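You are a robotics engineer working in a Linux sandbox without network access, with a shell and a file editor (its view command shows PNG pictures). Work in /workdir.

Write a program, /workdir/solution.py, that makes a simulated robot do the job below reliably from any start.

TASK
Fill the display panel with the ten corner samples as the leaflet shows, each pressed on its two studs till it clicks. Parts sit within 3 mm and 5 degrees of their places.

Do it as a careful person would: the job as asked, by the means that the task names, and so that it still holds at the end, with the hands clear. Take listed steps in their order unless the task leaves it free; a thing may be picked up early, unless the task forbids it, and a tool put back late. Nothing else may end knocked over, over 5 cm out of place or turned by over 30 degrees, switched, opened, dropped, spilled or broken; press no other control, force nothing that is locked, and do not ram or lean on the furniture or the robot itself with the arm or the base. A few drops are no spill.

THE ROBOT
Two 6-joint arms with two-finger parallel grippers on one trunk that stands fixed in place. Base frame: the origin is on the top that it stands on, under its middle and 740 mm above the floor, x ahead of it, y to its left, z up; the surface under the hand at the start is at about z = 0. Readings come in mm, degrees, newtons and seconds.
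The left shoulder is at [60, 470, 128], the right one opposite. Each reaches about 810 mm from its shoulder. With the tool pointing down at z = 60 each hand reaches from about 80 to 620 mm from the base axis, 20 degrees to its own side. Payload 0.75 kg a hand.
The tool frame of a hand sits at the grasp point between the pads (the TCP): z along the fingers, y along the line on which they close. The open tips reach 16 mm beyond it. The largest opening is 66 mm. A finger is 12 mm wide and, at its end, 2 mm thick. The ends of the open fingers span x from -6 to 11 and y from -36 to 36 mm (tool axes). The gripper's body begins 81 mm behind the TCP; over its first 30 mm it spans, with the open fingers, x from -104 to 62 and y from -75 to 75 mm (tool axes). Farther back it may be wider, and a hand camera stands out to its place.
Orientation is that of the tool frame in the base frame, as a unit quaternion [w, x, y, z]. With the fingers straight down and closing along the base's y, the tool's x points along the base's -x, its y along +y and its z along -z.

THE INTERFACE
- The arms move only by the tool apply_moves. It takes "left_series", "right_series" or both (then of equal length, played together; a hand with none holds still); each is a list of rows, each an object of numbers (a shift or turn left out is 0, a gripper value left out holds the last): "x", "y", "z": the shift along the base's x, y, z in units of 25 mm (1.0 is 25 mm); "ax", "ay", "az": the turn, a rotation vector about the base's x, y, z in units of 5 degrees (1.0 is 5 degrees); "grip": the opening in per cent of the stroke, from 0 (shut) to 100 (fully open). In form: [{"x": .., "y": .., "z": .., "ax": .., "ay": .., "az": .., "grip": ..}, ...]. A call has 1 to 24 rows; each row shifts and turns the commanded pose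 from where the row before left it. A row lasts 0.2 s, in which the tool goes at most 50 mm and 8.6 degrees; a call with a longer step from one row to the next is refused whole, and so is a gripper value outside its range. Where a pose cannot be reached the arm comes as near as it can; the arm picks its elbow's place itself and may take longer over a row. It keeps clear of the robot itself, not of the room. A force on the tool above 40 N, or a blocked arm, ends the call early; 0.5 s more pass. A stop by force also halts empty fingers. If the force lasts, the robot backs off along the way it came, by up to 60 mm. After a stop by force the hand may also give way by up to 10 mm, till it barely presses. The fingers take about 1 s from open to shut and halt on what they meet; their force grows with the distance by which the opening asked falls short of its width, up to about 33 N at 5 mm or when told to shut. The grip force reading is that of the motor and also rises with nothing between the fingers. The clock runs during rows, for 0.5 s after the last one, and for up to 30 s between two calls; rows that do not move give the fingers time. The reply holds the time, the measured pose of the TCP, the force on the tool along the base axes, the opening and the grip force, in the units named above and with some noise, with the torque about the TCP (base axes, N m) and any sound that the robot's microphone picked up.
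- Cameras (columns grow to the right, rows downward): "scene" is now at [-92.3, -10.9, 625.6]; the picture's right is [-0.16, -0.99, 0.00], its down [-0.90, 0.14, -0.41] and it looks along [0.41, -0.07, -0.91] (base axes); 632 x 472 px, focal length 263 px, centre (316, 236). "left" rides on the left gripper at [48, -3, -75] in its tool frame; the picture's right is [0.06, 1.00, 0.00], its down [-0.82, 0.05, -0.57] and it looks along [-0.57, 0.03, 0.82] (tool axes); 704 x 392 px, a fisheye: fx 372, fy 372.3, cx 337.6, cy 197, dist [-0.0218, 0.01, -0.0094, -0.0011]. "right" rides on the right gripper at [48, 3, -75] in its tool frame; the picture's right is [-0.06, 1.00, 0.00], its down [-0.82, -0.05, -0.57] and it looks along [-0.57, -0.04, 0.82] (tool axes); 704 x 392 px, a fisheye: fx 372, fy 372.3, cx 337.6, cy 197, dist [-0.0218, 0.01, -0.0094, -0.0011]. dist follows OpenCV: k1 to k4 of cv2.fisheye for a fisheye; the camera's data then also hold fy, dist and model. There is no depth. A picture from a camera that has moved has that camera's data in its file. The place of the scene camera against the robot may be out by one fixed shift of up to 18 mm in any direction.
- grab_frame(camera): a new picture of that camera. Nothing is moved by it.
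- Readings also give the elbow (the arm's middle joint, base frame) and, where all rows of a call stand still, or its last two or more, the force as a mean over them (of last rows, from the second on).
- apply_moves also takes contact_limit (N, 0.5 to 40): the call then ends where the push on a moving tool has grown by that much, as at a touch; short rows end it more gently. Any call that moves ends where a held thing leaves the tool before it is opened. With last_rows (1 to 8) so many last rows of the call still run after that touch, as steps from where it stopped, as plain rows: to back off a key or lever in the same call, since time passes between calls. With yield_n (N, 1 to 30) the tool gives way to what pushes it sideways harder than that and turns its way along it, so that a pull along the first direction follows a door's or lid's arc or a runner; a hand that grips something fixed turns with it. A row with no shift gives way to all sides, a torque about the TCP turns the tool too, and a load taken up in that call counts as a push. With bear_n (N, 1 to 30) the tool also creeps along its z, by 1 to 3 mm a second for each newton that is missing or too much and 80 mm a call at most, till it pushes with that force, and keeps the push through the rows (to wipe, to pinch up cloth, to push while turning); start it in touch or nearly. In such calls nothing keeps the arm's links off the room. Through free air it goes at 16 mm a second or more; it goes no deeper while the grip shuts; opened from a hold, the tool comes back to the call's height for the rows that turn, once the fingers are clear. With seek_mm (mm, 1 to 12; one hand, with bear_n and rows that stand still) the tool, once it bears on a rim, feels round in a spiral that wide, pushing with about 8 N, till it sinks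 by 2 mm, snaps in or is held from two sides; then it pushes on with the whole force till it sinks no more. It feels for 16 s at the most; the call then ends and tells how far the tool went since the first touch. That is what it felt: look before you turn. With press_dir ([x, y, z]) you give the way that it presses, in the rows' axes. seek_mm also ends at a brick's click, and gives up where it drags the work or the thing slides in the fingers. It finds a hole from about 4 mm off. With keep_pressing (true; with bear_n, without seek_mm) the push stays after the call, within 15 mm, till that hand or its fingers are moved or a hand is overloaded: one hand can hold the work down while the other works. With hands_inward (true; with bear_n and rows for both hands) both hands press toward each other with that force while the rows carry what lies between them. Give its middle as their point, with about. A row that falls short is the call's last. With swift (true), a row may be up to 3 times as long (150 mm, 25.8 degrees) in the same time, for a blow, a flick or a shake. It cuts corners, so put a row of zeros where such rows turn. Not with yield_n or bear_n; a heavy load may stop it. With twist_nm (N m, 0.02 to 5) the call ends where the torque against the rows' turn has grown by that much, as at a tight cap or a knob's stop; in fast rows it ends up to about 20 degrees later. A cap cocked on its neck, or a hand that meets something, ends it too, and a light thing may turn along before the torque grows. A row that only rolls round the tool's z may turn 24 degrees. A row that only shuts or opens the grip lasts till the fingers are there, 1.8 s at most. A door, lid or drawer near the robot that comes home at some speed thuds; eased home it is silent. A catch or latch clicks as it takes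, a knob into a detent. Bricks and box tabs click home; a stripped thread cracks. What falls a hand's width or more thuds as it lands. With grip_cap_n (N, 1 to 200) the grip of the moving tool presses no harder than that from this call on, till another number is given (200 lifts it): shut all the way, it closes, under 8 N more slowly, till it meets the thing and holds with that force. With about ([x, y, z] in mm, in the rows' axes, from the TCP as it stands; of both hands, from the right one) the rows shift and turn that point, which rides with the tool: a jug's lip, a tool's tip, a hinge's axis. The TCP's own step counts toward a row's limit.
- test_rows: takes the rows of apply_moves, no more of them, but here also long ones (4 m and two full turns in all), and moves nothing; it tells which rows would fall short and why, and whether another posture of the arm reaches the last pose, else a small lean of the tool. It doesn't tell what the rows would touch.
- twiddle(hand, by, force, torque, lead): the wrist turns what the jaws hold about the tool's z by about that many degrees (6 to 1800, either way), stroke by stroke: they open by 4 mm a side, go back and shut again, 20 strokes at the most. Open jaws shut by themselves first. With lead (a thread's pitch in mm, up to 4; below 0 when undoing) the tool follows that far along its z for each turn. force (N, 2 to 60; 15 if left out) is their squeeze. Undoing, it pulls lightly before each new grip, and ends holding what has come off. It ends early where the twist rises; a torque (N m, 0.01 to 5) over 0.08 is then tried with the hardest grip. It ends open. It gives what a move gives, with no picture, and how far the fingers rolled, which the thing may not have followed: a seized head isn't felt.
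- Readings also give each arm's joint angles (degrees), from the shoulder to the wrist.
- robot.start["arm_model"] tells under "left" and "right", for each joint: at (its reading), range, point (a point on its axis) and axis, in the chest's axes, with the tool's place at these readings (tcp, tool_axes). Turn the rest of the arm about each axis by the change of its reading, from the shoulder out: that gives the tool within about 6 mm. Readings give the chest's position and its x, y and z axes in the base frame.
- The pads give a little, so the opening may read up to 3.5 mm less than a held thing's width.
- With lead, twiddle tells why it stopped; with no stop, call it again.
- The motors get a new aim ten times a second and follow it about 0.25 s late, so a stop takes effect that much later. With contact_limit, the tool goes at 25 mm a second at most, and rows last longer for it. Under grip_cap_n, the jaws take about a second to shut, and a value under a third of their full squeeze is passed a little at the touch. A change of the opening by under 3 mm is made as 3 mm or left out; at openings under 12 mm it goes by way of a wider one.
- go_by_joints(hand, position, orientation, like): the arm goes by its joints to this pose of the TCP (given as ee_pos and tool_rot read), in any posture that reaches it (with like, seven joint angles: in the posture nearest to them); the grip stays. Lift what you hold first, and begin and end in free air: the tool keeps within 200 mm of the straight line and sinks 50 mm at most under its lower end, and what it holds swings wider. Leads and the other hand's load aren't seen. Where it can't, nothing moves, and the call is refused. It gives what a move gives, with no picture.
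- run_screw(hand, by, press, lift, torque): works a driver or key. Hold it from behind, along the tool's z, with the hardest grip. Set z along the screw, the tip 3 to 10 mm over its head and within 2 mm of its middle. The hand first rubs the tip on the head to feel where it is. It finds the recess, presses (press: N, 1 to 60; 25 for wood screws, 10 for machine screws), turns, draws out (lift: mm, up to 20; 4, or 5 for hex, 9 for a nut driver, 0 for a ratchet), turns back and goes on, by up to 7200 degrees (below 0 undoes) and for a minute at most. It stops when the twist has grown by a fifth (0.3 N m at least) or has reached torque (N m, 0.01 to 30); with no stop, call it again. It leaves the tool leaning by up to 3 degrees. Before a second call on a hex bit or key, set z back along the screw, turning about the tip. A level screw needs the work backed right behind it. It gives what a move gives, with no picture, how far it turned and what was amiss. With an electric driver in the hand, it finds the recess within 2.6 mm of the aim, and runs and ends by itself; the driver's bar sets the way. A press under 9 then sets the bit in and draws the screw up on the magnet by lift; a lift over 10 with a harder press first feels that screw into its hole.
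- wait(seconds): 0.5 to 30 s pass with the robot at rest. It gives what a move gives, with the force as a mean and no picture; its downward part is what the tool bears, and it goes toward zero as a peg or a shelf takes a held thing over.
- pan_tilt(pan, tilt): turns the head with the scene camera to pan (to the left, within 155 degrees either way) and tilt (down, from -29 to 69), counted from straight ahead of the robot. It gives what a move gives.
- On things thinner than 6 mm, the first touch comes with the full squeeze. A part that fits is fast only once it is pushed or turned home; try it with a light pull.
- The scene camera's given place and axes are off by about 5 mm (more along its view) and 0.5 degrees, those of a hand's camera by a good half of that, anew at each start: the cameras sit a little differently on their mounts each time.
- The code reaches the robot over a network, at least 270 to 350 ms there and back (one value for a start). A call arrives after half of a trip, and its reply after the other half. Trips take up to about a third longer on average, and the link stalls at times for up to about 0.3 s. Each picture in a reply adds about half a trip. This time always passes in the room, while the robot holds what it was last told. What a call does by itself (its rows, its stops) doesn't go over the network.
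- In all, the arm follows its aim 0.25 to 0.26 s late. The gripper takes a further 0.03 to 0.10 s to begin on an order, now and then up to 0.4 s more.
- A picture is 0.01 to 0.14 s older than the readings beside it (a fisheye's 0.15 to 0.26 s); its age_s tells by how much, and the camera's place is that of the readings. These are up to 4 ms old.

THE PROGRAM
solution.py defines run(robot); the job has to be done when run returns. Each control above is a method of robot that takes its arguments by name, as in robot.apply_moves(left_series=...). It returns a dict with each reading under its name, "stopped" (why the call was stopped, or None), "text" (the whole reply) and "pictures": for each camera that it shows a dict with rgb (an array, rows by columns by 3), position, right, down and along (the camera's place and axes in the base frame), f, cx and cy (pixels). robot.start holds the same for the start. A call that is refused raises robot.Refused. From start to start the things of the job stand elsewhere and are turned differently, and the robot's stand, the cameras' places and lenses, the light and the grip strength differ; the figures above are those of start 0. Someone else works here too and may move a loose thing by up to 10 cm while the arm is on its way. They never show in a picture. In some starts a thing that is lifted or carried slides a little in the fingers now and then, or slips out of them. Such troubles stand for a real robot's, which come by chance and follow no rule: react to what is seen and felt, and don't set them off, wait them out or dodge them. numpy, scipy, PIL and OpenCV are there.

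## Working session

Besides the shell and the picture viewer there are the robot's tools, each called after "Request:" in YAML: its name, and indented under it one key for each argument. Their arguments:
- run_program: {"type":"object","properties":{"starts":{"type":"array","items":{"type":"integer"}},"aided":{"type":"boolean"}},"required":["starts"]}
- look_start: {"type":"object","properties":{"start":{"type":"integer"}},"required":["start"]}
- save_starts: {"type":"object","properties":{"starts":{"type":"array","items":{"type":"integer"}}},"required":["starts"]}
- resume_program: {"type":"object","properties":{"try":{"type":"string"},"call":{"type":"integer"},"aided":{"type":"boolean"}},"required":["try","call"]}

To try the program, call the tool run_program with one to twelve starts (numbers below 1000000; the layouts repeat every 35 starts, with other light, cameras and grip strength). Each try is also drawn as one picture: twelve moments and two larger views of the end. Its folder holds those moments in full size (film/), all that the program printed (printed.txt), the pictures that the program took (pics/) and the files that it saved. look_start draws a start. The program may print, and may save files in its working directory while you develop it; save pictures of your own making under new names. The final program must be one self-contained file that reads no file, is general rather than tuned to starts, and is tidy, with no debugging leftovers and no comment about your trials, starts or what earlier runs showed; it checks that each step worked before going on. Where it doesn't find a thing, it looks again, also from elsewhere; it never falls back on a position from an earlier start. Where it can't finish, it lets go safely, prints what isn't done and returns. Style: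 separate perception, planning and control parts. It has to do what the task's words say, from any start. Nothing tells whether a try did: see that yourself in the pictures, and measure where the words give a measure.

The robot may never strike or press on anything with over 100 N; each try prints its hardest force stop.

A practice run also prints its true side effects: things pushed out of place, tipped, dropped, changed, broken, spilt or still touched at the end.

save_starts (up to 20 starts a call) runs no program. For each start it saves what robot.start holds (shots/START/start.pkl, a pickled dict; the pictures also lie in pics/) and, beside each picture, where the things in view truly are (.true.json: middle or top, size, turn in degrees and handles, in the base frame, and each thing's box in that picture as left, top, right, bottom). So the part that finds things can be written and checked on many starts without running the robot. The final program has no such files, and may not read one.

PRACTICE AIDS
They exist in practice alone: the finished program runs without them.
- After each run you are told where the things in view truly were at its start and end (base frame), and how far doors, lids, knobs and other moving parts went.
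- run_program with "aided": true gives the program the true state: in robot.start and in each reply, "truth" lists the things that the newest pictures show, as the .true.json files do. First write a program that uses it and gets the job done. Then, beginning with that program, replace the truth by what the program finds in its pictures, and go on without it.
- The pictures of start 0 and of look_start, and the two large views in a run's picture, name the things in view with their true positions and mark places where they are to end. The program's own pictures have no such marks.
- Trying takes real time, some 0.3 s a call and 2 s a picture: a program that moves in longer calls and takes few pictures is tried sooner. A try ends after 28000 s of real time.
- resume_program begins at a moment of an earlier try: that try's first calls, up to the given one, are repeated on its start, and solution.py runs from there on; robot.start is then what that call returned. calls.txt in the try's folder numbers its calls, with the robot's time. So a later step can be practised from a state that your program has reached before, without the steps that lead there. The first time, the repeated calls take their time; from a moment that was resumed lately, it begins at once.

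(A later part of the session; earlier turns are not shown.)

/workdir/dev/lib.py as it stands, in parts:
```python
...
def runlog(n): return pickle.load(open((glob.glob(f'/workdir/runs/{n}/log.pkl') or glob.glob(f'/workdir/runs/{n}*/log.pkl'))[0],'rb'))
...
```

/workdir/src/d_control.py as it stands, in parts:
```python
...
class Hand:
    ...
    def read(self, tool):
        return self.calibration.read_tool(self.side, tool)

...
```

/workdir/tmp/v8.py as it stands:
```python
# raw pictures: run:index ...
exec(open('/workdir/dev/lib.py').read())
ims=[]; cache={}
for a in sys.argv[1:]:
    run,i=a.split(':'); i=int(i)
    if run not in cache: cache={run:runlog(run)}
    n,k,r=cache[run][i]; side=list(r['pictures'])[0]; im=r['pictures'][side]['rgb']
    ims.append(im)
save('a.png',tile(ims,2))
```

Request:
run_program:
  starts: [34,15,1,2,4,5,6,7,9,10,11,12]
  aided: true

```text
start 34: the program ran to its end; ended at 780 s after 400 calls; force stops 0; side effects: none; picture: runs/029_start34/film.png
truly, at the start (base frame, mm): gold corner sample middle [382.0, 332.0, 19.0], turned -13.0 degrees; black corner sample middle [464.0, 210.0, 18.0], turned -89.0 degrees; red corner sample middle [317.0, -253.0, 18.0], turned 3.0 degrees; white corner sample middle [358.0, 210.0, 18.0], turned -91.0 degrees; green corner sample middle [162.0, -236.0, 13.0], turned 114.0 degrees; blue corner sample middle [221.0, -406.0, 19.0], turned -103.0 degrees; silver corner sample middle [414.0, -407.0, 18.0], turned 97.0 degrees; brown corner sample middle [220.0, 204.0, 19.0], turned -3.0 degrees; pink corner sample middle [217.0, 351.0, 18.0], turned 31.0 degrees; orange corner sample middle [453.0, -273.0, 18.0], turned 25.0 degrees; display panel middle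 [357.0, -15.0, 20.0], turned -90.0 degrees; sample job board middle [357.0, -15.0, 5.0], turned -90.0 degrees; leaflet middle [634.0, 27.0, 133.0], turned -90.0 degrees
truly, at the end (base frame, mm): gold corner sample middle [449.0, 49.0, 35.0], turned -90.0 degrees; black corner sample middle [401.0, 49.0, 34.0], turned -90.0 degrees; red corner sample middle [350.0, 49.0, 34.0], turned -90.0 degrees; white corner sample middle [300.0, 49.0, 34.0], turned -90.0 degrees; green corner sample middle [250.0, 49.0, 34.0], turned -91.0 degrees; blue corner sample middle [449.0, -79.0, 35.0], turned -90.0 degrees; silver corner sample middle [400.0, -79.0, 34.0], turned -90.0 degrees; brown corner sample middle [349.0, -79.0, 35.0], turned -90.0 degrees; pink corner sample middle [301.0, -79.0, 34.0], turned -90.0 degrees; orange corner sample middle [249.0, -79.0, 34.0], turned -90.0 degrees; yellow shirt middle [424.0, 509.0, 36.0], its own corners (two of the hem, then the upper outer ends) [[319.0, 494.0, 6.0], [407.0, 469.0, 6.0], [493.0, 448.0, 12.0], [353.0, 565.0, 5.0]], the middle of its top edge [525.0, 559.0, 12.0], 21% lying open; shirt tray middle [422.0, 505.0, 45.0], turned -90.0 degrees; display panel middle [357.0, -15.0, 20.0], turned -90.0 degrees
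The silver sample: the right hand was stopped: let go.
The brown sample: the left hand was stopped: let go.
The red sample: the right hand was stopped: let go.
The orange sample: the right hand was stopped: let go.
The green sample: the right hand was stopped: let go.
All ten samples have clicked onto the panel.

start 15: the program ran to its end; ended at 723 s after 405 calls; force stops 0; side effects: none; picture: runs/029_start15/film.png
truly, at the start (base frame, mm): gold corner sample middle [486.0, 312.0, 19.0], turned -176.0 degrees; black corner sample middle [464.0, 160.0, 18.0], turned -89.0 degrees; red corner sample middle [358.0, -290.0, 18.0], turned -77.0 degrees; white corner sample middle [358.0, 160.0, 18.0], turned -91.0 degrees; green corner sample middle [253.0, -290.0, 18.0], turned -92.0 degrees; blue corner sample middle [274.0, -501.0, 17.0], turned -165.0 degrees; silver corner sample middle [464.0, -500.0, 17.0], turned 50.0 degrees; brown corner sample middle [203.0, 145.0, 19.0], turned 21.0 degrees; pink corner sample middle [252.0, 310.0, 18.0], turned -178.0 degrees; orange corner sample middle [463.0, -290.0, 18.0], turned -76.0 degrees; display panel middle [357.0, -65.0, 20.0], turned -90.0 degrees; sample job board middle [357.0, -65.0, 5.0], turned -90.0 degrees; leaflet middle [647.0, -51.0, 133.0], turned -90.0 degrees
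truly, at the end (base frame, mm): gold corner sample middle [449.0, -2.0, 35.0], turned -90.0 degrees; black corner sample middle [400.0, -1.0, 34.0], turned -90.0 degrees; red corner sample middle [350.0, -1.0, 34.0], turned -90.0 degrees; white corner sample middle [299.0, -1.0, 34.0], turned -90.0 degrees; green corner sample middle [250.0, -1.0, 34.0], turned -90.0 degrees; blue corner sample middle [449.0, -130.0, 35.0], turned -90.0 degrees; silver corner sample middle [399.0, -129.0, 34.0], turned -90.0 degrees; brown corner sample middle [348.0, -129.0, 35.0], turned -90.0 degrees; pink corner sample middle [300.0, -129.0, 34.0], turned -90.0 degrees; orange corner sample middle [249.0, -129.0, 34.0], turned -90.0 degrees; yellow shirt middle [424.0, 459.0, 36.0], its own corners (two of the hem, then the upper outer ends) [[319.0, 444.0, 6.0], [408.0, 419.0, 6.0], [493.0, 398.0, 12.0], [353.0, 515.0, 5.0]], the middle of its top edge [525.0, 509.0, 12.0], 21% lying open; shirt tray middle [422.0, 455.0, 45.0], turned -90.0 degrees; display panel middle [356.0, -65.0, 20.0], turned -90.0 degrees; sample job board middle [357.0, -65.0, 5.0], turned -90.0 degrees
The blue sample: the right hand was stopped: let go.
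The gold sample: the left hand was stopped: let go.
The silver sample: the right hand was stopped: let go.
The pink sample: the left hand was stopped: let go.
The green sample: the right hand was stopped: let go.
All ten samples have clicked onto the panel.

start 1: the program ran to its end; ended at 658 s after 368 calls; force stops 0; side effects: none; picture: runs/029_start1/film.png
truly, at the start (base frame, mm): gold corner sample middle [476.0, 343.0, 19.0], turned -24.0 degrees; black corner sample middle [464.0, 210.0, 18.0], turned -89.0 degrees; red corner sample middle [358.0, -240.0, 18.0], turned -77.0 degrees; white corner sample middle [358.0, 210.0, 18.0], turned -91.0 degrees; green corner sample middle [191.0, -245.0, 18.0], turned -117.0 degrees; blue corner sample middle [285.0, -420.0, 19.0], turned -102.0 degrees; silver corner sample middle [495.0, -398.0, 18.0], turned -43.0 degrees; brown corner sample middle [252.0, 210.0, 19.0], turned -94.0 degrees; pink corner sample middle [269.0, 360.0, 18.0], turned 160.0 degrees; orange corner sample middle [463.0, -240.0, 18.0], turned -76.0 degrees; display panel middle [357.0, -15.0, 20.0], turned -90.0 degrees; sample job board middle [357.0, -15.0, 5.0], turned -90.0 degrees; leaflet middle [645.0, 3.0, 133.0], turned -88.0 degrees
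truly, at the end (base frame, mm): gold corner sample middle [449.0, 48.0, 35.0], turned -90.0 degrees; black corner sample middle [401.0, 48.0, 34.0], turned -90.0 degrees; red corner sample middle [350.0, 49.0, 34.0], turned -90.0 degrees; white corner sample middle [299.0, 49.0, 34.0], turned -90.0 degrees; green corner sample middle [250.0, 49.0, 34.0], turned -90.0 degrees; blue corner sample middle [449.0, -80.0, 35.0], turned -90.0 degrees; silver corner sample middle [400.0, -80.0, 34.0], turned -90.0 degrees; brown corner sample middle [348.0, -79.0, 35.0], turned -90.0 degrees; pink corner sample middle [300.0, -79.0, 34.0], turned -90.0 degrees; orange corner sample middle [249.0, -79.0, 34.0], turned -90.0 degrees; yellow shirt middle [424.0, 509.0, 36.0], its own corners (two of the hem, then the upper outer ends) [[319.0, 494.0, 6.0], [408.0, 469.0, 6.0], [493.0, 448.0, 12.0], [353.0, 565.0, 5.0]], the middle of its top edge [525.0, 559.0, 12.0], 21% lying open; shirt tray middle [422.0, 505.0, 45.0], turned -90.0 degrees; display panel middle [356.0, -15.0, 20.0], turned -90.0 degrees
The blue sample: the right hand was stopped: let go.
The gold sample: the left hand was stopped: let go.
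The silver sample: the right hand was stopped: let go.
The brown sample: the left hand was stopped: let go.
All ten samples have clicked onto the panel.

start 2: the program ran to its end; ended at 667 s after 379 calls; force stops 0; side effects: none; picture: runs/029_start2/film.png
truly, at the start (base frame, mm): gold corner sample middle [456.0, 320.0, 19.0], turned 2.0 degrees; black corner sample middle [464.0, 210.0, 18.0], turned -89.0 degrees; red corner sample middle [358.0, -240.0, 18.0], turned -77.0 degrees; white corner sample middle [358.0, 210.0, 18.0], turned -91.0 degrees; green corner sample middle [202.0, -239.0, 18.0], turned -166.0 degrees; blue corner sample middle [245.0, -387.0, 19.0], turned -140.0 degrees; silver corner sample middle [501.0, -400.0, 18.0], turned 168.0 degrees; brown corner sample middle [252.0, 210.0, 19.0], turned -94.0 degrees; pink corner sample middle [212.0, 381.0, 18.0], turned 90.0 degrees; orange corner sample middle [476.0, -282.0, 18.0], turned 173.0 degrees; display panel middle [357.0, -15.0, 20.0], turned -90.0 degrees; sample job board middle [357.0, -15.0, 5.0], turned -90.0 degrees; leaflet middle [647.0, -1.0, 133.0], turned -90.0 degrees; yellow shirt middle [424.0, 509.0, 36.0], its own corners (two of the hem, then the upper outer ends) [[319.0, 494.0, 6.0], [407.0, 469.0, 6.0], [493.0, 448.0, 12.0], [353.0, 565.0, 5.0]], the middle of its top edge [525.0, 559.0, 12.0], 21% lying open; shirt tray middle [422.0, 505.0, 45.0], turned -90.0 degrees
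truly, at the end (base frame, mm): gold corner sample middle [449.0, 50.0, 35.0], turned -90.0 degrees; black corner sample middle [401.0, 50.0, 34.0], turned -90.0 degrees; red corner sample middle [350.0, 50.0, 34.0], turned -90.0 degrees; white corner sample middle [299.0, 50.0, 34.0], turned -90.0 degrees; green corner sample middle [250.0, 50.0, 34.0], turned -90.0 degrees; blue corner sample middle [450.0, -78.0, 35.0], turned -90.0 degrees; silver corner sample middle [401.0, -78.0, 34.0], turned -90.0 degrees; brown corner sample middle [349.0, -78.0, 35.0], turned -91.0 degrees; pink corner sample middle [301.0, -78.0, 34.0], turned -90.0 degrees; orange corner sample middle [250.0, -78.0, 34.0], turned -90.0 degrees; yellow shirt middle [424.0, 509.0, 36.0], its own corners (two of the hem, then the upper outer ends) [[319.0, 494.0, 6.0], [407.0, 469.0, 6.0], [493.0, 448.0, 12.0], [353.0, 565.0, 5.0]], the middle of its top edge [525.0, 559.0, 12.0], 21% lying open; shirt tray middle [422.0, 505.0, 45.0], turned -90.0 degrees; display panel middle [357.0, -14.0, 20.0], turned -90.0 degrees; sample job board middle [357.0, -15.0, 5.0], turned -90.0 degrees
The silver sample: the right hand was stopped: let go.
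The brown sample: the left hand was stopped: let go.
The red sample: the right hand was stopped: let go.
The pink sample: the left hand was stopped: let go.
The white sample: the left hand was stopped: let go.
All ten samples have clicked onto the panel.

start 4: the program ran to its end; ended at 1052 s after 528 calls; force stops 0; side effects: none; picture: runs/029_start4/film.png
truly, at the start (base frame, mm): gold corner sample middle [469.0, 355.0, 19.0], turned 15.0 degrees; black corner sample middle [464.0, 210.0, 18.0], turned -89.0 degrees; red corner sample middle [358.0, -240.0, 18.0], turned -77.0 degrees; white corner sample middle [358.0, 210.0, 18.0], turned -91.0 degrees; green corner sample middle [197.0, -232.0, 18.0], turned 34.0 degrees; blue corner sample middle [196.0, -368.0, 19.0], turned 77.0 degrees; silver corner sample middle [435.0, -449.0, 17.0], turned -119.0 degrees; brown corner sample middle [172.0, 195.0, 17.0], turned -14.0 degrees; pink corner sample middle [217.0, 372.0, 18.0], turned -95.0 degrees; orange corner sample middle [521.0, -312.0, 17.0], turned -163.0 degrees; display panel middle [357.0, -15.0, 20.0], turned -90.0 degrees; sample job board middle [357.0, -15.0, 5.0], turned -90.0 degrees; leaflet middle [639.0, -4.0, 133.0], turned -91.0 degrees
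truly, at the end (base frame, mm): gold corner sample middle [449.0, 50.0, 35.0], turned -90.0 degrees; black corner sample middle [401.0, 50.0, 34.0], turned -90.0 degrees; red corner sample middle [350.0, 50.0, 34.0], turned -90.0 degrees; white corner sample middle [299.0, 50.0, 34.0], turned -90.0 degrees; green corner sample middle [197.0, -232.0, 18.0], turned 34.0 degrees; blue corner sample middle [450.0, -78.0, 35.0], turned -90.0 degrees; silver corner sample middle [401.0, -78.0, 34.0], turned -90.0 degrees; brown corner sample middle [349.0, -78.0, 35.0], turned -90.0 degrees; pink corner sample middle [301.0, -78.0, 34.0], turned -89.0 degrees; orange corner sample middle [616.0, -331.0, 9.0], turned -166.0 degrees; yellow shirt middle [424.0, 509.0, 36.0], its own corners (two of the hem, then the upper outer ends) [[319.0, 494.0, 6.0], [408.0, 469.0, 6.0], [493.0, 448.0, 12.0], [353.0, 565.0, 5.0]], the middle of its top edge [525.0, 559.0, 12.0], 21% lying open; shirt tray middle [422.0, 505.0, 45.0], turned -90.0 degrees; display panel middle [357.0, -14.0, 20.0], turned -90.0 degrees; sample job board middle [357.0, -15.0, 5.0], turned -90.0 degrees
The black sample: the left hand was stopped: let go.
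The brown sample: the left hand was stopped: let go.
The pink sample: the left hand was stopped: let go.
The white sample: the left hand was stopped: let go.
The orange sample: no grasp reaches it.
The orange sample: no grasp reaches it.
The orange sample: the fingers missed it.
The orange sample: the fingers missed it.
The orange sample: it has gone from under the hand.
The orange sample: the fingers missed it.
The orange sample: the fingers missed it.
The orange sample: the fingers missed it.
The orange sample: the fingers missed it.
The orange sample: the fingers missed it.
The orange sample: no grasp reaches it.
The orange sample: the fingers missed it.
The orange sample: the fingers missed it.
The orange sample: the fingers missed it.
Not on the panel: orange, green.

start 5: the program ran to its end; ended at 731 s after 407 calls; force stops 0; side effects: none; picture: runs/029_start5/film.png
truly, at the start (base frame, mm): gold corner sample middle [417.0, 345.0, 19.0], turned -78.0 degrees; black corner sample middle [464.0, 210.0, 18.0], turned -89.0 degrees; red corner sample middle [314.0, -291.0, 18.0], turned 101.0 degrees; white corner sample middle [358.0, 210.0, 18.0], turned -91.0 degrees; green corner sample middle [183.0, -228.0, 16.0], turned 111.0 degrees; blue corner sample middle [268.0, -442.0, 18.0], turned -132.0 degrees; silver corner sample middle [397.0, -443.0, 17.0], turned 111.0 degrees; brown corner sample middle [217.0, 192.0, 19.0], turned -30.0 degrees; pink corner sample middle [229.0, 368.0, 18.0], turned 118.0 degrees; orange corner sample middle [463.0, -240.0, 18.0], turned -76.0 degrees; display panel middle [357.0, -15.0, 20.0], turned -90.0 degrees; sample job board middle [357.0, -15.0, 5.0], turned -90.0 degrees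; leaflet middle [643.0, -22.0, 133.0], turned -91.0 degrees
truly, at the end (base frame, mm): gold corner sample middle [449.0, 50.0, 35.0], turned -91.0 degrees; black corner sample middle [401.0, 50.0, 34.0], turned -90.0 degrees; red corner sample middle [350.0, 51.0, 34.0], turned -90.0 degrees; white corner sample middle [299.0, 51.0, 34.0], turned -91.0 degrees; green corner sample middle [250.0, 51.0, 34.0], turned -91.0 degrees; blue corner sample middle [449.0, -78.0, 35.0], turned -90.0 degrees; silver corner sample middle [400.0, -78.0, 34.0], turned -90.0 degrees; brown corner sample middle [348.0, -77.0, 35.0], turned -90.0 degrees; pink corner sample middle [300.0, -77.0, 34.0], turned -90.0 degrees; orange corner sample middle [249.0, -77.0, 34.0], turned -90.0 degrees; yellow shirt middle [424.0, 509.0, 36.0], its own corners (two of the hem, then the upper outer ends) [[319.0, 494.0, 6.0], [408.0, 469.0, 6.0], [493.0, 448.0, 12.0], [353.0, 565.0, 5.0]], the middle of its top edge [525.0, 559.0, 12.0], 21% lying open; shirt tray middle [422.0, 505.0, 45.0], turned -90.0 degrees; display panel middle [356.0, -13.0, 20.0], turned -90.0 degrees; sample job board middle [357.0, -15.0, 5.0], turned -90.0 degrees
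The blue sample: the right hand was stopped: let go.
The gold sample: the left hand was stopped: let go.
The brown sample: the left hand was stopped: let go.
The pink sample: the left hand was stopped: let go.
The orange sample: the right hand was stopped: let go.
The green sample: the right hand was stopped: let go.
All ten samples have clicked onto the panel.

start 6: the program ran to its end; ended at 550 s after 190 calls; force stops 0; side effects: none; picture: runs/029_start6/film.png
truly, at the start (base frame, mm): gold corner sample middle [417.0, 345.0, 19.0], turned -78.0 degrees; black corner sample middle [464.0, 210.0, 18.0], turned -89.0 degrees; red corner sample middle [358.0, -240.0, 18.0], turned -77.0 degrees; white corner sample middle [358.0, 210.0, 18.0], turned -91.0 degrees; green corner sample middle [165.0, -227.0, 13.0], turned 109.0 degrees; blue corner sample middle [207.0, -372.0, 19.0], turned -74.0 degrees; silver corner sample middle [418.0, -452.0, 16.0], turned -20.0 degrees; brown corner sample middle [210.0, 213.0, 19.0], turned -176.0 degrees; pink corner sample middle [259.0, 357.0, 18.0], turned 102.0 degrees; orange corner sample middle [463.0, -240.0, 18.0], turned -76.0 degrees; display panel middle [357.0, -15.0, 20.0], turned -90.0 degrees; sample job board middle [357.0, -15.0, 5.0], turned -90.0 degrees; leaflet middle [645.0, 13.0, 133.0], turned -89.0 degrees
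truly, at the end (base frame, mm): gold corner sample middle [416.0, 125.0, 30.0], turned 142.0 degrees; black corner sample middle [486.0, 181.0, 18.0], turned -83.0 degrees; red corner sample middle [359.0, -240.0, 18.0], turned -77.0 degrees; white corner sample middle [348.0, 195.0, 18.0], turned -107.0 degrees; green corner sample middle [165.0, -227.0, 13.0], turned 109.0 degrees; blue corner sample middle [449.0, -80.0, 35.0], turned -90.0 degrees; silver corner sample middle [418.0, -453.0, 16.0], turned -20.0 degrees; brown corner sample middle [210.0, 213.0, 19.0], turned -176.0 degrees; pink corner sample middle [259.0, 357.0, 18.0], turned 102.0 degrees; orange corner sample middle [463.0, -240.0, 18.0], turned -76.0 degrees; yellow shirt middle [424.0, 509.0, 36.0], its own corners (two of the hem, then the upper outer ends) [[319.0, 494.0, 6.0], [407.0, 469.0, 6.0], [493.0, 448.0, 12.0], [353.0, 565.0, 5.0]], the middle of its top edge [525.0, 559.0, 12.0], 21% lying open; shirt tray middle [422.0, 505.0, 45.0], turned -90.0 degrees; display panel middle [357.0, -15.0, 20.0], turned -90.0 degrees; sample job board middle [357.0, -15.0, 5.0], turned -90.0 degrees
The blue sample: the right hand was stopped: let go.
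The blue sample: the right hand was stopped: stopped in row 7 (right hand): the held thing left the tool; the commanded pose is now the measured one.
The gold sample: the left hand was stopped: let go.
The gold sample: no grasp reaches it.
The gold sample: no grasp reaches it.
The gold sample: no grasp reaches it.
The gold sample: no grasp reaches it.
The gold sample: no grasp reaches it.
The gold sample: no grasp reaches it.
The gold sample: no grasp reaches it.
The gold sample: no grasp reaches it.
The gold sample: no grasp reaches it.
The gold sample: no grasp reaches it.
The gold sample: no grasp reaches it.
The gold sample: no grasp reaches it.
The gold sample: no grasp reaches it.
Not on the panel: gold, silver, black, brown, red, pink, white, orange, green.

start 7: the program ran to its end; ended at 800 s after 412 calls; force stops 0; side effects: none; picture: runs/029_start7/film.png
truly, at the start (base frame, mm): gold corner sample middle [476.0, 374.0, 19.0], turned -1.0 degrees; black corner sample middle [464.0, 210.0, 18.0], turned -89.0 degrees; red corner sample middle [358.0, -240.0, 18.0], turned -77.0 degrees; white corner sample middle [358.0, 210.0, 18.0], turned -91.0 degrees; green corner sample middle [180.0, -244.0, 17.0], turned -161.0 degrees; blue corner sample middle [226.0, -423.0, 19.0], turned -175.0 degrees; silver corner sample middle [501.0, -421.0, 18.0], turned 21.0 degrees; brown corner sample middle [187.0, 207.0, 18.0], turned -129.0 degrees; pink corner sample middle [289.0, 346.0, 18.0], turned -75.0 degrees; orange corner sample middle [463.0, -240.0, 18.0], turned -76.0 degrees; display panel middle [357.0, -15.0, 20.0], turned -90.0 degrees; sample job board middle [357.0, -15.0, 5.0], turned -90.0 degrees; leaflet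 middle [647.0, -1.0, 133.0], turned -90.0 degrees
truly, at the end (base frame, mm): gold corner sample middle [449.0, 48.0, 35.0], turned -90.0 degrees; black corner sample middle [401.0, 48.0, 34.0], turned -90.0 degrees; red corner sample middle [350.0, 48.0, 34.0], turned -90.0 degrees; white corner sample middle [299.0, 48.0, 34.0], turned -89.0 degrees; green corner sample middle [250.0, 48.0, 34.0], turned -90.0 degrees; blue corner sample middle [450.0, -80.0, 35.0], turned -90.0 degrees; silver corner sample middle [400.0, -80.0, 34.0], turned -90.0 degrees; brown corner sample middle [349.0, -80.0, 35.0], turned -90.0 degrees; pink corner sample middle [301.0, -80.0, 34.0], turned -90.0 degrees; orange corner sample middle [250.0, -80.0, 34.0], turned -90.0 degrees; yellow shirt middle [424.0, 509.0, 36.0], its own corners (two of the hem, then the upper outer ends) [[319.0, 494.0, 6.0], [408.0, 469.0, 6.0], [493.0, 448.0, 12.0], [353.0, 565.0, 5.0]], the middle of its top edge [525.0, 559.0, 12.0], 21% lying open; shirt tray middle [422.0, 505.0, 45.0], turned -90.0 degrees; display panel middle [357.0, -16.0, 20.0], turned -90.0 degrees; sample job board middle [357.0, -15.0, 5.0], turned -90.0 degrees
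The blue sample: the right hand was stopped: let go.
The gold sample: the left hand was stopped: let go.
The silver sample: the right hand was stopped: let go.
The pink sample: the left hand was stopped: let go.
The white sample: the left hand was stopped: let go.
The orange sample: the right hand was stopped: let go.
All ten samples have clicked onto the panel.

start 9: the program ran to its end; ended at 763 s after 407 calls; force stops 0; side effects: none; picture: runs/029_start9/film.png
truly, at the start (base frame, mm): gold corner sample middle [368.0, 337.0, 19.0], turned 31.0 degrees; black corner sample middle [464.0, 210.0, 18.0], turned -89.0 degrees; red corner sample middle [358.0, -240.0, 18.0], turned -77.0 degrees; white corner sample middle [358.0, 210.0, 18.0], turned -91.0 degrees; green corner sample middle [109.0, -249.0, 9.0], turned -166.0 degrees; blue corner sample middle [286.0, -442.0, 18.0], turned -132.0 degrees; silver corner sample middle [514.0, -391.0, 18.0], turned -135.0 degrees; brown corner sample middle [212.0, 191.0, 19.0], turned 151.0 degrees; pink corner sample middle [217.0, 399.0, 18.0], turned 3.0 degrees; orange corner sample middle [463.0, -240.0, 18.0], turned -76.0 degrees; display panel middle [357.0, -15.0, 20.0], turned -90.0 degrees; sample job board middle [357.0, -15.0, 5.0], turned -90.0 degrees; leaflet middle [641.0, 40.0, 133.0], turned -90.0 degrees
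truly, at the end (base frame, mm): gold corner sample middle [449.0, 49.0, 35.0], turned -90.0 degrees; black corner sample middle [401.0, 49.0, 34.0], turned -90.0 degrees; red corner sample middle [350.0, 49.0, 34.0], turned -90.0 degrees; white corner sample middle [300.0, 49.0, 34.0], turned -90.0 degrees; green corner sample middle [250.0, 49.0, 34.0], turned -90.0 degrees; blue corner sample middle [450.0, -79.0, 35.0], turned -90.0 degrees; silver corner sample middle [401.0, -79.0, 34.0], turned -90.0 degrees; brown corner sample middle [349.0, -79.0, 35.0], turned -90.0 degrees; pink corner sample middle [301.0, -79.0, 34.0], turned -90.0 degrees; orange corner sample middle [250.0, -79.0, 34.0], turned -90.0 degrees; yellow shirt middle [424.0, 509.0, 36.0], its own corners (two of the hem, then the upper outer ends) [[319.0, 494.0, 6.0], [408.0, 469.0, 6.0], [493.0, 448.0, 12.0], [353.0, 565.0, 5.0]], the middle of its top edge [525.0, 559.0, 12.0], 21% lying open; shirt tray middle [422.0, 505.0, 45.0], turned -90.0 degrees; display panel middle [357.0, -15.0, 20.0], turned -90.0 degrees; sample job board middle [357.0, -15.0, 5.0], turned -90.0 degrees
The black sample: the left hand was stopped: let go.
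The red sample: the right hand was stopped: let go.
The pink sample: the left hand was stopped: let go.
The white sample: the left hand was stopped: let go.
The orange sample: the right hand was stopped: let go.
The green sample: the right hand was stopped: let go.
All ten samples have clicked onto the panel.

start 10: the program ran to its end; ended at 868 s after 456 calls; force stops 0; side effects: none; picture: runs/029_start10/film.png
truly, at the start (base frame, mm): gold corner sample middle [354.0, 353.0, 19.0], turned 10.0 degrees; black corner sample middle [464.0, 210.0, 18.0], turned -89.0 degrees; red corner sample middle [358.0, -240.0, 18.0], turned -77.0 degrees; white corner sample middle [358.0, 210.0, 18.0], turned -91.0 degrees; green corner sample middle [213.0, -237.0, 18.0], turned 122.0 degrees; blue corner sample middle [295.0, -430.0, 19.0], turned -59.0 degrees; silver corner sample middle [427.0, -373.0, 18.0], turned 99.0 degrees; brown corner sample middle [252.0, 210.0, 19.0], turned -94.0 degrees; pink corner sample middle [229.0, 352.0, 18.0], turned 82.0 degrees; orange corner sample middle [463.0, -240.0, 18.0], turned -76.0 degrees; display panel middle [357.0, -15.0, 20.0], turned -90.0 degrees; sample job board middle [357.0, -15.0, 5.0], turned -90.0 degrees; leaflet middle [645.0, -21.0, 133.0], turned -90.0 degrees
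truly, at the end (base frame, mm): gold corner sample middle [449.0, 49.0, 35.0], turned -90.0 degrees; black corner sample middle [401.0, 49.0, 34.0], turned -90.0 degrees; red corner sample middle [350.0, 49.0, 34.0], turned -90.0 degrees; white corner sample middle [300.0, 49.0, 34.0], turned -90.0 degrees; green corner sample middle [250.0, 49.0, 34.0], turned -90.0 degrees; blue corner sample middle [450.0, -79.0, 35.0], turned -90.0 degrees; silver corner sample middle [401.0, -79.0, 34.0], turned -90.0 degrees; brown corner sample middle [349.0, -79.0, 35.0], turned -90.0 degrees; pink corner sample middle [301.0, -79.0, 34.0], turned -90.0 degrees; orange corner sample middle [250.0, -79.0, 34.0], turned -92.0 degrees; yellow shirt middle [424.0, 509.0, 36.0], its own corners (two of the hem, then the upper outer ends) [[319.0, 494.0, 6.0], [408.0, 469.0, 6.0], [493.0, 448.0, 12.0], [353.0, 565.0, 5.0]], the middle of its top edge [525.0, 559.0, 12.0], 21% lying open; shirt tray middle [422.0, 505.0, 45.0], turned -90.0 degrees; display panel middle [357.0, -15.0, 20.0], turned -90.0 degrees; sample job board middle [357.0, -15.0, 5.0], turned -90.0 degrees
The blue sample: the right hand was stopped: let go.
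The gold sample: the left hand was stopped: let go.
The silver sample: the right hand was stopped: let go.
The black sample: the left hand was stopped: let go.
The brown sample: the left hand was stopped: let go.
The red sample: the right hand was stopped: let go.
The pink sample: the left hand was stopped: let go.
The white sample: the left hand was stopped: let go.
The green sample: the right hand was stopped: let go.
All ten samples have clicked onto the panel.

start 11: the program ran to its end; ended at 644 s after 334 calls; force stops 0; side effects: none; picture: runs/029_start11/film.png
truly, at the start (base frame, mm): gold corner sample middle [465.0, 344.0, 19.0], turned -58.0 degrees; black corner sample middle [464.0, 210.0, 18.0], turned -89.0 degrees; red corner sample middle [358.0, -240.0, 18.0], turned -77.0 degrees; white corner sample middle [358.0, 210.0, 18.0], turned -91.0 degrees; green corner sample middle [93.0, -178.0, 9.0], turned 4.0 degrees; blue corner sample middle [239.0, -355.0, 19.0], turned 178.0 degrees; silver corner sample middle [476.0, -398.0, 18.0], turned -6.0 degrees; brown corner sample middle [81.0, 149.0, 10.0], turned -86.0 degrees; pink corner sample middle [210.0, 376.0, 18.0], turned 168.0 degrees; orange corner sample middle [368.0, -396.0, 18.0], turned 93.0 degrees; display panel middle [357.0, -15.0, 20.0], turned -90.0 degrees; sample job board middle [357.0, -15.0, 5.0], turned -90.0 degrees; leaflet middle [646.0, 78.0, 133.0], turned -91.0 degrees
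truly, at the end (base frame, mm): gold corner sample middle [448.0, 49.0, 35.0], turned -90.0 degrees; black corner sample middle [400.0, 49.0, 34.0], turned -90.0 degrees; red corner sample middle [349.0, 49.0, 34.0], turned -91.0 degrees; white corner sample middle [299.0, 49.0, 34.0], turned -90.0 degrees; green corner sample middle [249.0, 49.0, 34.0], turned -90.0 degrees; blue corner sample middle [449.0, -79.0, 35.0], turned -90.0 degrees; silver corner sample middle [399.0, -79.0, 34.0], turned -90.0 degrees; brown corner sample middle [348.0, -79.0, 35.0], turned -90.0 degrees; pink corner sample middle [300.0, -79.0, 34.0], turned -90.0 degrees; orange corner sample middle [249.0, -79.0, 34.0], turned -90.0 degrees; yellow shirt middle [424.0, 509.0, 36.0], its own corners (two of the hem, then the upper outer ends) [[319.0, 494.0, 6.0], [407.0, 469.0, 6.0], [493.0, 448.0, 12.0], [353.0, 565.0, 5.0]], the middle of its top edge [525.0, 559.0, 12.0], 21% lying open; shirt tray middle [422.0, 505.0, 45.0], turned -90.0 degrees; display panel middle [356.0, -15.0, 20.0], turned -90.0 degrees
The brown sample: the left hand was stopped: let go.
The pink sample: the left hand was stopped: let go.
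The orange sample: the right hand was stopped: let go.
All ten samples have clicked onto the panel.

start 12: the program ran to its end; ended at 880 s after 527 calls; force stops 0; side effects: none; picture: runs/029_start12/film.png
truly, at the start (base frame, mm): gold corner sample middle [517.0, 344.0, 19.0], turned 42.0 degrees; black corner sample middle [464.0, 210.0, 18.0], turned -89.0 degrees; red corner sample middle [358.0, -240.0, 18.0], turned -77.0 degrees; white corner sample middle [358.0, 210.0, 18.0], turned -91.0 degrees; green corner sample middle [253.0, -240.0, 18.0], turned -92.0 degrees; blue corner sample middle [215.0, -434.0, 19.0], turned -55.0 degrees; silver corner sample middle [507.0, -394.0, 18.0], turned 75.0 degrees; brown corner sample middle [252.0, 210.0, 19.0], turned -94.0 degrees; pink corner sample middle [213.0, 377.0, 18.0], turned -98.0 degrees; orange corner sample middle [463.0, -240.0, 18.0], turned -76.0 degrees; display panel middle [357.0, -15.0, 20.0], turned -90.0 degrees; sample job board middle [357.0, -15.0, 5.0], turned -90.0 degrees; leaflet middle [642.0, -4.0, 133.0], turned -90.0 degrees
truly, at the end (base frame, mm): gold corner sample middle [448.0, 49.0, 35.0], turned -90.0 degrees; black corner sample middle [400.0, 49.0, 34.0], turned -90.0 degrees; red corner sample middle [350.0, 48.0, 34.0], turned -90.0 degrees; white corner sample middle [299.0, 48.0, 34.0], turned -90.0 degrees; green corner sample middle [250.0, 48.0, 34.0], turned -90.0 degrees; blue corner sample middle [450.0, -79.0, 35.0], turned -90.0 degrees; silver corner sample middle [400.0, -79.0, 34.0], turned -90.0 degrees; brown corner sample middle [349.0, -80.0, 35.0], turned -90.0 degrees; pink corner sample middle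 [301.0, -80.0, 34.0], turned -90.0 degrees; orange corner sample middle [250.0, -80.0, 34.0], turned -90.0 degrees; yellow shirt middle [424.0, 509.0, 36.0], its own corners (two of the hem, then the upper outer ends) [[319.0, 494.0, 6.0], [408.0, 469.0, 6.0], [493.0, 448.0, 12.0], [353.0, 565.0, 5.0]], the middle of its top edge [525.0, 559.0, 12.0], 21% lying open; shirt tray middle [422.0, 505.0, 45.0], turned -90.0 degrees; display panel middle [356.0, -16.0, 20.0], turned -90.0 degrees
The blue sample: the right hand was stopped: let go.
The gold sample: the left hand was stopped: let go.
The pink sample: the left hand was stopped: let go.
The white sample: the left hand was stopped: let go.
The orange sample: the right hand was stopped: let go.
The green sample: the right hand was stopped: stopped in row 1 (right hand): the held thing left the tool; the commanded pose is now the measured one.
The green sample: the right hand was stopped: the pose is out of reach.
The green sample: the right hand was stopped: the pose is out of reach.
The green sample: the right hand was stopped: the pose is out of reach.
The green sample: the right hand was stopped: the pose is out of reach.
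The green sample: the right hand was stopped: the pose is out of reach.
The green sample: the right hand was stopped: the pose is out of reach.
All ten samples have clicked onto the panel.
```

```bash
cd /workdir; awk '/done white/{f=1} f' runs/029_start4/trace.txt | cut -c1-200 | head -50; python - <<'E'
exec(open('/workdir/dev/lib.py').read())
L=runlog('029_start4'); last=None
for i,(n,k,r) in enumerate(L):
    for t in r.get('truth',[]):
        if t['name'].startswith('orange') and t['centre']!=last: last=t['centre']; print(i,n,t['centre'],t['yaw'])
E
```

```text
355   674   done white [351.8 -14.8  -0.2] ([299.0, 50.0, 34.0], -90.0, 0, [25.0, 43.0]) ([357.0, -14.0, 20.0], -90.0, 0, [9.0, 31.0]) real 1200
355   674 SETBACK in choose_grasp no grasp reaches it
357   680 survey [] [351.8 -14.8  -0.2]
357   680 SETBACK in choose_grasp no grasp reaches it
358   680 survey [] [351.8 -14.8  -0.2]
359   680 == orange right at [ 565.7 -336.8   12.  -123.2    6.8] hold [38.9 10.5 22.3] lean 10 flipped False
361   690   lying orange True 0.68 94 moved [ 0.5 10.2 -1.1 -0.7 -2.1  1.7] z,tilt [2.  8.9] ([616.0, -331.0, 9.0], -166.0, 0, [0.0, 18.0])
361   690   tumbled orange True 0.68 94 at [ 573.8 -342.9   11.  -121.5    8.9] ([616.0, -331.0, 9.0], -166.0, 0, [0.0, 18.0])
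363   697   lying orange True 0.61 84 moved [-0.1 -0.1 -1.   0.1 -0.4  0.1] z,tilt [1.  9.3] ([616.0, -331.0, 9.0], -166.0, 0, [0.0, 18.0])
365   701 SETBACK in take the fingers missed it
372   713 survey [] [351.8 -14.8  -0.2]
373   713 == orange right at [ 565.7 -336.8   12.  -123.2    6.8] hold [43.7 10.5 22.4] lean 28 flipped False
375   721   lying orange True 0.72 96 moved [ 0.1 10.1 -0.1 -3.3  2.6  2.5] z,tilt [2.9 5.3] ([616.0, -331.0, 9.0], -166.0, 0, [0.0, 18.0])
375   721   tumbled orange True 0.72 96 at [ 574.  -342.5   11.9 -120.8    5.3] ([616.0, -331.0, 9.0], -166.0, 0, [0.0, 18.0])
377   727   lying orange True 0.67 99 moved [-0.3  0.4 -0.2  1.  -3.5 -0.2] z,tilt [2.7 7.9] ([616.0, -331.0, 9.0], -166.0, 0, [0.0, 18.0])
379   732 SETBACK in take the fingers missed it
386   744 survey [] [351.8 -14.8  -0.2]
387   744 == orange right at [ 565.7 -336.8   12.  -123.2    6.8] hold [47.6 10.5 22.6] lean 20 flipped True
389   750   lying orange True 0.63 94 moved [ 2.1 11.3 -1.1  0.7  6.5 -0.3] z,tilt [2.2 0.7] ([616.0, -331.0, 9.0], -166.0, 0, [0.0, 18.0])
389   750   tumbled orange True 0.71 85 at [ 550.4 -344.    22.3 -116.     9.7] ([616.0, -331.0, 9.0], -166.0, 0, [0.0, 18.0])
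392   759   lying orange True 0.58 68 moved [-0.3  0.8 -3.2  3.9 -7.3 -1.2] z,tilt [10.   5.1] ([616.0, -331.0, 9.0], -166.0, 0, [0.0, 18.0])
392   759   wrong colour
392   759 SETBACK in take it has gone from under the hand
397   768 survey [] [351.8 -14.8  -0.2]
398   768 == orange right at [ 565.7 -336.8   12.  -123.2    6.8] hold [43.7 10.5 22.4] lean 28 flipped False
400   776   lying orange True 0.66 87 moved [-0.3  9.9 -1.2 -1.5  0.9  2.1] z,tilt [1.7 6.1] ([616.0, -331.0, 9.0], -166.0, 0, [0.0, 18.0])
400   776   tumbled orange True 0.72 104 at [ 576.  -343.1    6.2 -121.6    7.7] ([616.0, -331.0, 9.0], -166.0, 0, [0.0, 18.0])
403   783   lying orange True 0.61 91 moved [-1.7  0.8 -1.   4.4 -5.8 -0.1] z,tilt [-3.7  0.7] ([616.0, -331.0, 9.0], -166.0, 0, [0.0, 18.0])
405   788 SETBACK in take the fingers missed it
412   800 survey [] [351.8 -14.8  -0.2]
413   800 == orange right at [ 565.7 -336.8   12.  -123.2    6.8] hold [47.6 10.5 22.6] lean 20 flipped True
415   806   lying orange True 0.61 93 moved [ 2.4 11.1  0.6  2.2  0.2 -0.1] z,tilt [3.9 6.9] ([616.0, -331.0, 9.0], -166.0, 0, [0.0, 18.0])
415   806   tumbled orange True 0.79 90 at [ 551.  -341.4   18.5 -123.2    5.4] ([616.0, -331.0, 9.0], -166.0, 0, [0.0, 18.0])
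418   814   lying orange True 0.52 69 moved [ -3.6  -3.9  -1.4  -0.1 -16.3  -2.2] z,tilt [ 8.3 11.5] ([616.0, -331.0, 9.0], -166.0, 0, [0.0, 18.0])
420   819 SETBACK in take the fingers missed it
427   830 survey [] [351.8 -14.8  -0.2]
428   830 == orange right at [ 565.7 -336.8   12.  -123.2    6.8] hold [50.  10.5 21.5] lean 0 flipped False
430   838   lying orange True 0.68 71 moved [-0.8  9.   0.6 -1.5  1.6  0.2] z,tilt [3.5 5.4] ([616.0, -331.0, 9.0], -166.0, 0, [0.0, 18.0])
430   838   tumbled orange True 0.72 82 at [ 574.9 -345.     7.5 -121.1    6.8] ([616.0, -331.0, 9.0], -166.0, 0, [0.0, 18.0])
432   844   lying orange True 0.63 64 moved [-0.9 -1.8 -0.6  4.7  5.  -0.2] z,tilt [-2.   0.2] ([616.0, -331.0, 9.0], -166.0, 0, [0.0, 18.0])
437   852 SETBACK in take the fingers missed it
444   864 survey [] [351.8 -14.8  -0.2]
445   864 == orange right at [ 565.7 -336.8   12.  -123.2    6.8] hold [43.7 10.5 22.4] lean 28 flipped False
447   872   lying orange True 0.7 94 moved [-0.1  9.7 -0.3 -0.9  0.7  2.2] z,tilt [2.7 6.2] ([616.0, -331.0, 9.0], -166.0, 0, [0.0, 18.0])
447   872   tumbled orange True 0.7 94 at [ 573.8 -342.1   11.7 -121.     6.2] ([616.0, -331.0, 9.0], -166.0, 0, [0.0, 18.0])
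449   878   lying orange True 0.69 99 moved [-0.1  0.2 -1.9  0.4  5.9 -0.2] z,tilt [0.8 0.7] ([616.0, -331.0, 9.0], -166.0, 0, [0.0, 18.0])
451   883 SETBACK in take the fingers missed it
458   895 survey [] [351.8 -14.8  -0.2]
459   895 == orange right at [ 565.7 -336.8   12.  -123.2    6.8] hold [47.6 10.5 22.6] lean 20 flipped True
461   901   lying orange True 0.58 83 moved [ 3.5 11.1  1.3  2.  -0.6 -0.7] z,tilt [4.8 7.6] ([616.0, -331.0, 9.0], -166.0, 0, [0.0, 18.0])
0 start [521.0, -312.0, 17.0] -163.0
47 apply_moves [593.0, -325.0, 9.0] -165.0
48 grab_frame [616.0, -331.0, 9.0] -166.0
```

```bash
cd /workdir && awk '/done blue/{f=1} f' runs/029_start6/trace.txt | cut -c1-200 | head -28; echo; awk '/done orange/{f=1} f' runs/029_start12/trace.txt | cut -c1-200 | head -36
```

```text
 86   183   done blue [351.7 -16.7  -0. ] ([449.0, -80.0, 35.0], -90.0, 0, [25.0, 44.0]) ([357.0, -15.0, 20.0], -90.0, 0, [9.0, 31.0]) real 332
 88   188 == gold left at [410.5 347.1  19.  150.2   0. ] hold [42.  11.5 21.5] lean 0 flipped True
 91   192   lying gold True 0.96 226 moved [-2.5  1.3 -1.8  0.2 -0.4 -3.4] z,tilt [7.2 0.5] ([417.0, 345.0, 19.0], -78.0, 0, [9.0, 29.0])
 97   200   took gap [41.  11.4  6.4] w 21.8
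 99   205   DROPPED gold 28 ([416.0, 125.0, 30.0], 142.0, 167, [6.0, 54.0]) w 0.0
 99   205 SETBACK in mount the left hand was stopped: let go
102   210 survey [] [351.7 -16.7  -0. ]
103   210 == gold left at [ 420.6  133.2   29.  -170.8   21.8] hold [42.  11.5 21.5] lean 0 flipped True
105   216   lying gold True 0.62 187 moved [ 14.   10.    0.2 -20.5  -0.   -2.8] z,tilt [22.9  1.4] ([416.0, 125.0, 30.0], 142.0, 167, [6.0, 54.0])
105   216   tumbled gold True 0.82 218 at [ 408.7  121.3   29.7 -172.1   12.5] ([416.0, 125.0, 30.0], 142.0, 167, [6.0, 54.0])
105   216 SETBACK in choose_grasp no grasp reaches it
107   228 survey [] [351.7 -16.7  -0. ]
107   228 SETBACK in choose_grasp no grasp reaches it
108   228 survey [] [351.7 -16.7  -0. ]
109   228 == gold left at [444.4 108.   35.   12.2   0. ] hold [42.  11.5 21.5] lean 0 flipped True
112   240   lying gold False 0.45 94 moved [ 15.7  10.7   2.4   2.7   0.3 -13.8] z,tilt [27.4  2.7] ([416.0, 125.0, 30.0], 142.0, 167, [6.0, 54.0])
112   240   tumbled gold False 0.59 111 at [459.1 120.   54.8  -0.1  15.5] ([416.0, 125.0, 30.0], 142.0, 167, [6.0, 54.0])
114   250   lying gold False 0.5 105 moved [ 19.6   9.2   2.9   9.5  -5.2 -10.8] z,tilt [27.9 10.8] ([416.0, 125.0, 30.0], 142.0, 167, [6.0, 54.0])
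114   250   tumbled gold False 0.63 123 at [462.5 121.1  57.3   0.2  13.1] ([416.0, 125.0, 30.0], 142.0, 167, [6.0, 54.0])
115   250   wrong colour
115   250   wrong colour
115   250   wrong colour
115   250   wrong colour
115   250   wrong colour
115   250   wrong colour
115   250   wrong colour
115   250   wrong colour
115   250   wrong colour

379   644   done orange [360.6  -9.2   0.6] ([250.0, -79.0, 34.0], -90.0, 0, [25.0, 43.0]) ([357.0, -15.0, 20.0], -90.0, 0, [9.0, 31.0]) real 1138
380   644 == green right at [ 253.6 -237.3   18.   135.5    0. ] hold [10.  44.9 22.3] lean 10 flipped True
382   650   lying green True 0.94 210 moved [-1.4 -2.9  1.   0.4 -0.  -2.1] z,tilt [10.   0.4] ([253.0, -240.0, 18.0], -92.0, 0, [9.0, 27.0])
388   658   held True 0.98 172 slid [-1.4  0.  12.5  0.4 27.1  1. ]
388   658   took gap [10.4 43.2 16.3] w 20.0
389   660    ! apply_moves stopped in row 1 (right hand): the held thing left the tool; the commanded pose is now the measured one  
389   660 SETBACK in mount the right hand was stopped: stopped in row 1 (right hand): the held thing left the tool; the commanded pose is now the measured one
395   668 survey [] [360.6  -9.2   0.6]
396   668 == green right at [ 246.7 -247.3   18.   129.5    0. ] hold [10.  42.  21.5] lean 0 flipped True
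398   674   lying green True 0.95 217 moved [ 1.5 -3.2  0.8  0.5  0.   2.6] z,tilt [9.8 0.5] ([245.0, -248.0, 18.0], -94.0, 0, [9.0, 27.0])
405   683   held True 0.68 117 slid [-1.1 -0.1 -0.2 -0.3 -0.6 -0.6]
405   683   took gap [ 9.8 42.6  5.7] w 19.2
407   688   holes [-1.5 -0.7 38.8 -1.4 -0.7 38.7] (308, 0.94) F [-2.5 -6.1 -1.1]
410   692   held True 0.74 89 slid [  3.1  -0.7   7.   -0.7 -22.1   0.2]
410   692   holes [-1.6 -1.7 18.4 -1.5 -4.   6.2] (227, 0.9) F [-0.2 -0.1  0.8]
415   700   held True 0.99 117 slid [ 5.3  0.1 -7.   0.1 -6.6  0.9]
415   700   holes [-5.9 15.3  7.8 -5.6 15.4  4.1] (178, 0.91) F [0.7 2.7 8.9]
416   716    ! apply_moves stopped in row 6 (right hand): it sank and bears again, or is held from two sides; the commanded pose is now t  ['row 6 (row 6: joint 2 at its end (1 is at the shoulder); sh
416   716   seek F [0.5 1.8 9.1] False
417   716   holes [-8.2 14.7  1.7 -7.3 15.4 -1.9] (149, 0.92) F [0.5 1.8 9.1]
423   723   held True 0.99 133 slid [ 0.9 -0.6 -6.2 -0.2 -0.1 -0.1]
423   723   holes [-12.9  33.2   6.3 -12.9  33.1   6.7] (142, 0.92) F [2.1 2.6 0.7]
428   730   held True 0.98 131 slid [ 1.  -0.1 -0.3  0.1 -5.1  0.2]
428   730   holes [-10.9  29.9   6.1 -10.9  29.7   3.3] (140, 0.92) F [ 1.9  2.3 18.6]
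429   748    ! apply_moves   ['row 3, 4, 5, 6 (row 3: joint 2, 5 at its end (1 is at the shoulder); short by 0.0 mm and 0.0 degrees)']
429   748   seek F [ 0.  -1.3  8.1] False
430   748   holes [-12.3  30.9   6.6 -10.7  32.2   3.3] (129, 0.87) F [ 0.  -1.3  8.1]
433   753    ! apply_moves   ['row 2 (row 2: joint 5 at its end (1 is at the shoulder); short by 7.0 mm and 4.0 degrees)']
433   753 SETBACK in mount the right hand was stopped: the pose is out of reach
436   756    ! apply_moves   ['row 2 (row 2: joint 5 at its end (1 is at the shoulder); short by 18.0 mm and 0.0 degrees)']
438   759    ! apply_moves   ['row 1 (row 1: joint 5 at its end (1 is at the shoulder); short by 7.0 mm and 0.0 degrees)']
440   761    ! apply_moves   ['row 2 (row 2: joint 5 at its end (1 is at the shoulder); short by 15.0 mm and 1.0 degrees)']
442   763    ! apply_moves   ['row 1 (row 1: joint 5 at its end (1 is at the shoulder); short by 7.0 mm and 0.0 degrees)']
442   763 SETBACK in recover the right hand was stopped: the pose is out of reach
445   766    ! apply_moves   ['row 2 (row 2: joint 5 at its end (1 is at the shoulder); short by 14.0 mm and 0.0 degrees)']
447   769    ! apply_moves   ['row 1 (row 1: joint 5 at its end (1 is at the shoulder); short by 7.0 mm and 0.0 degrees)']
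```

```bash
cd /workdir && python tmp/v8.py 029_start4:357 029_start4:361 029_start4:389 028_start31:268; grep -E "^26[5-9]" runs/028_start31/trace.txt | cut -c1-200
```

```text
266   512   lying pink True 0.99 169 moved [ 0.4 -1.   1.8 -0.2  0.1 -3.1] z,tilt [10.8  0.2] ([226.0, 363.0, 18.0], 57.0, 0, [9.0, 26.0])
```

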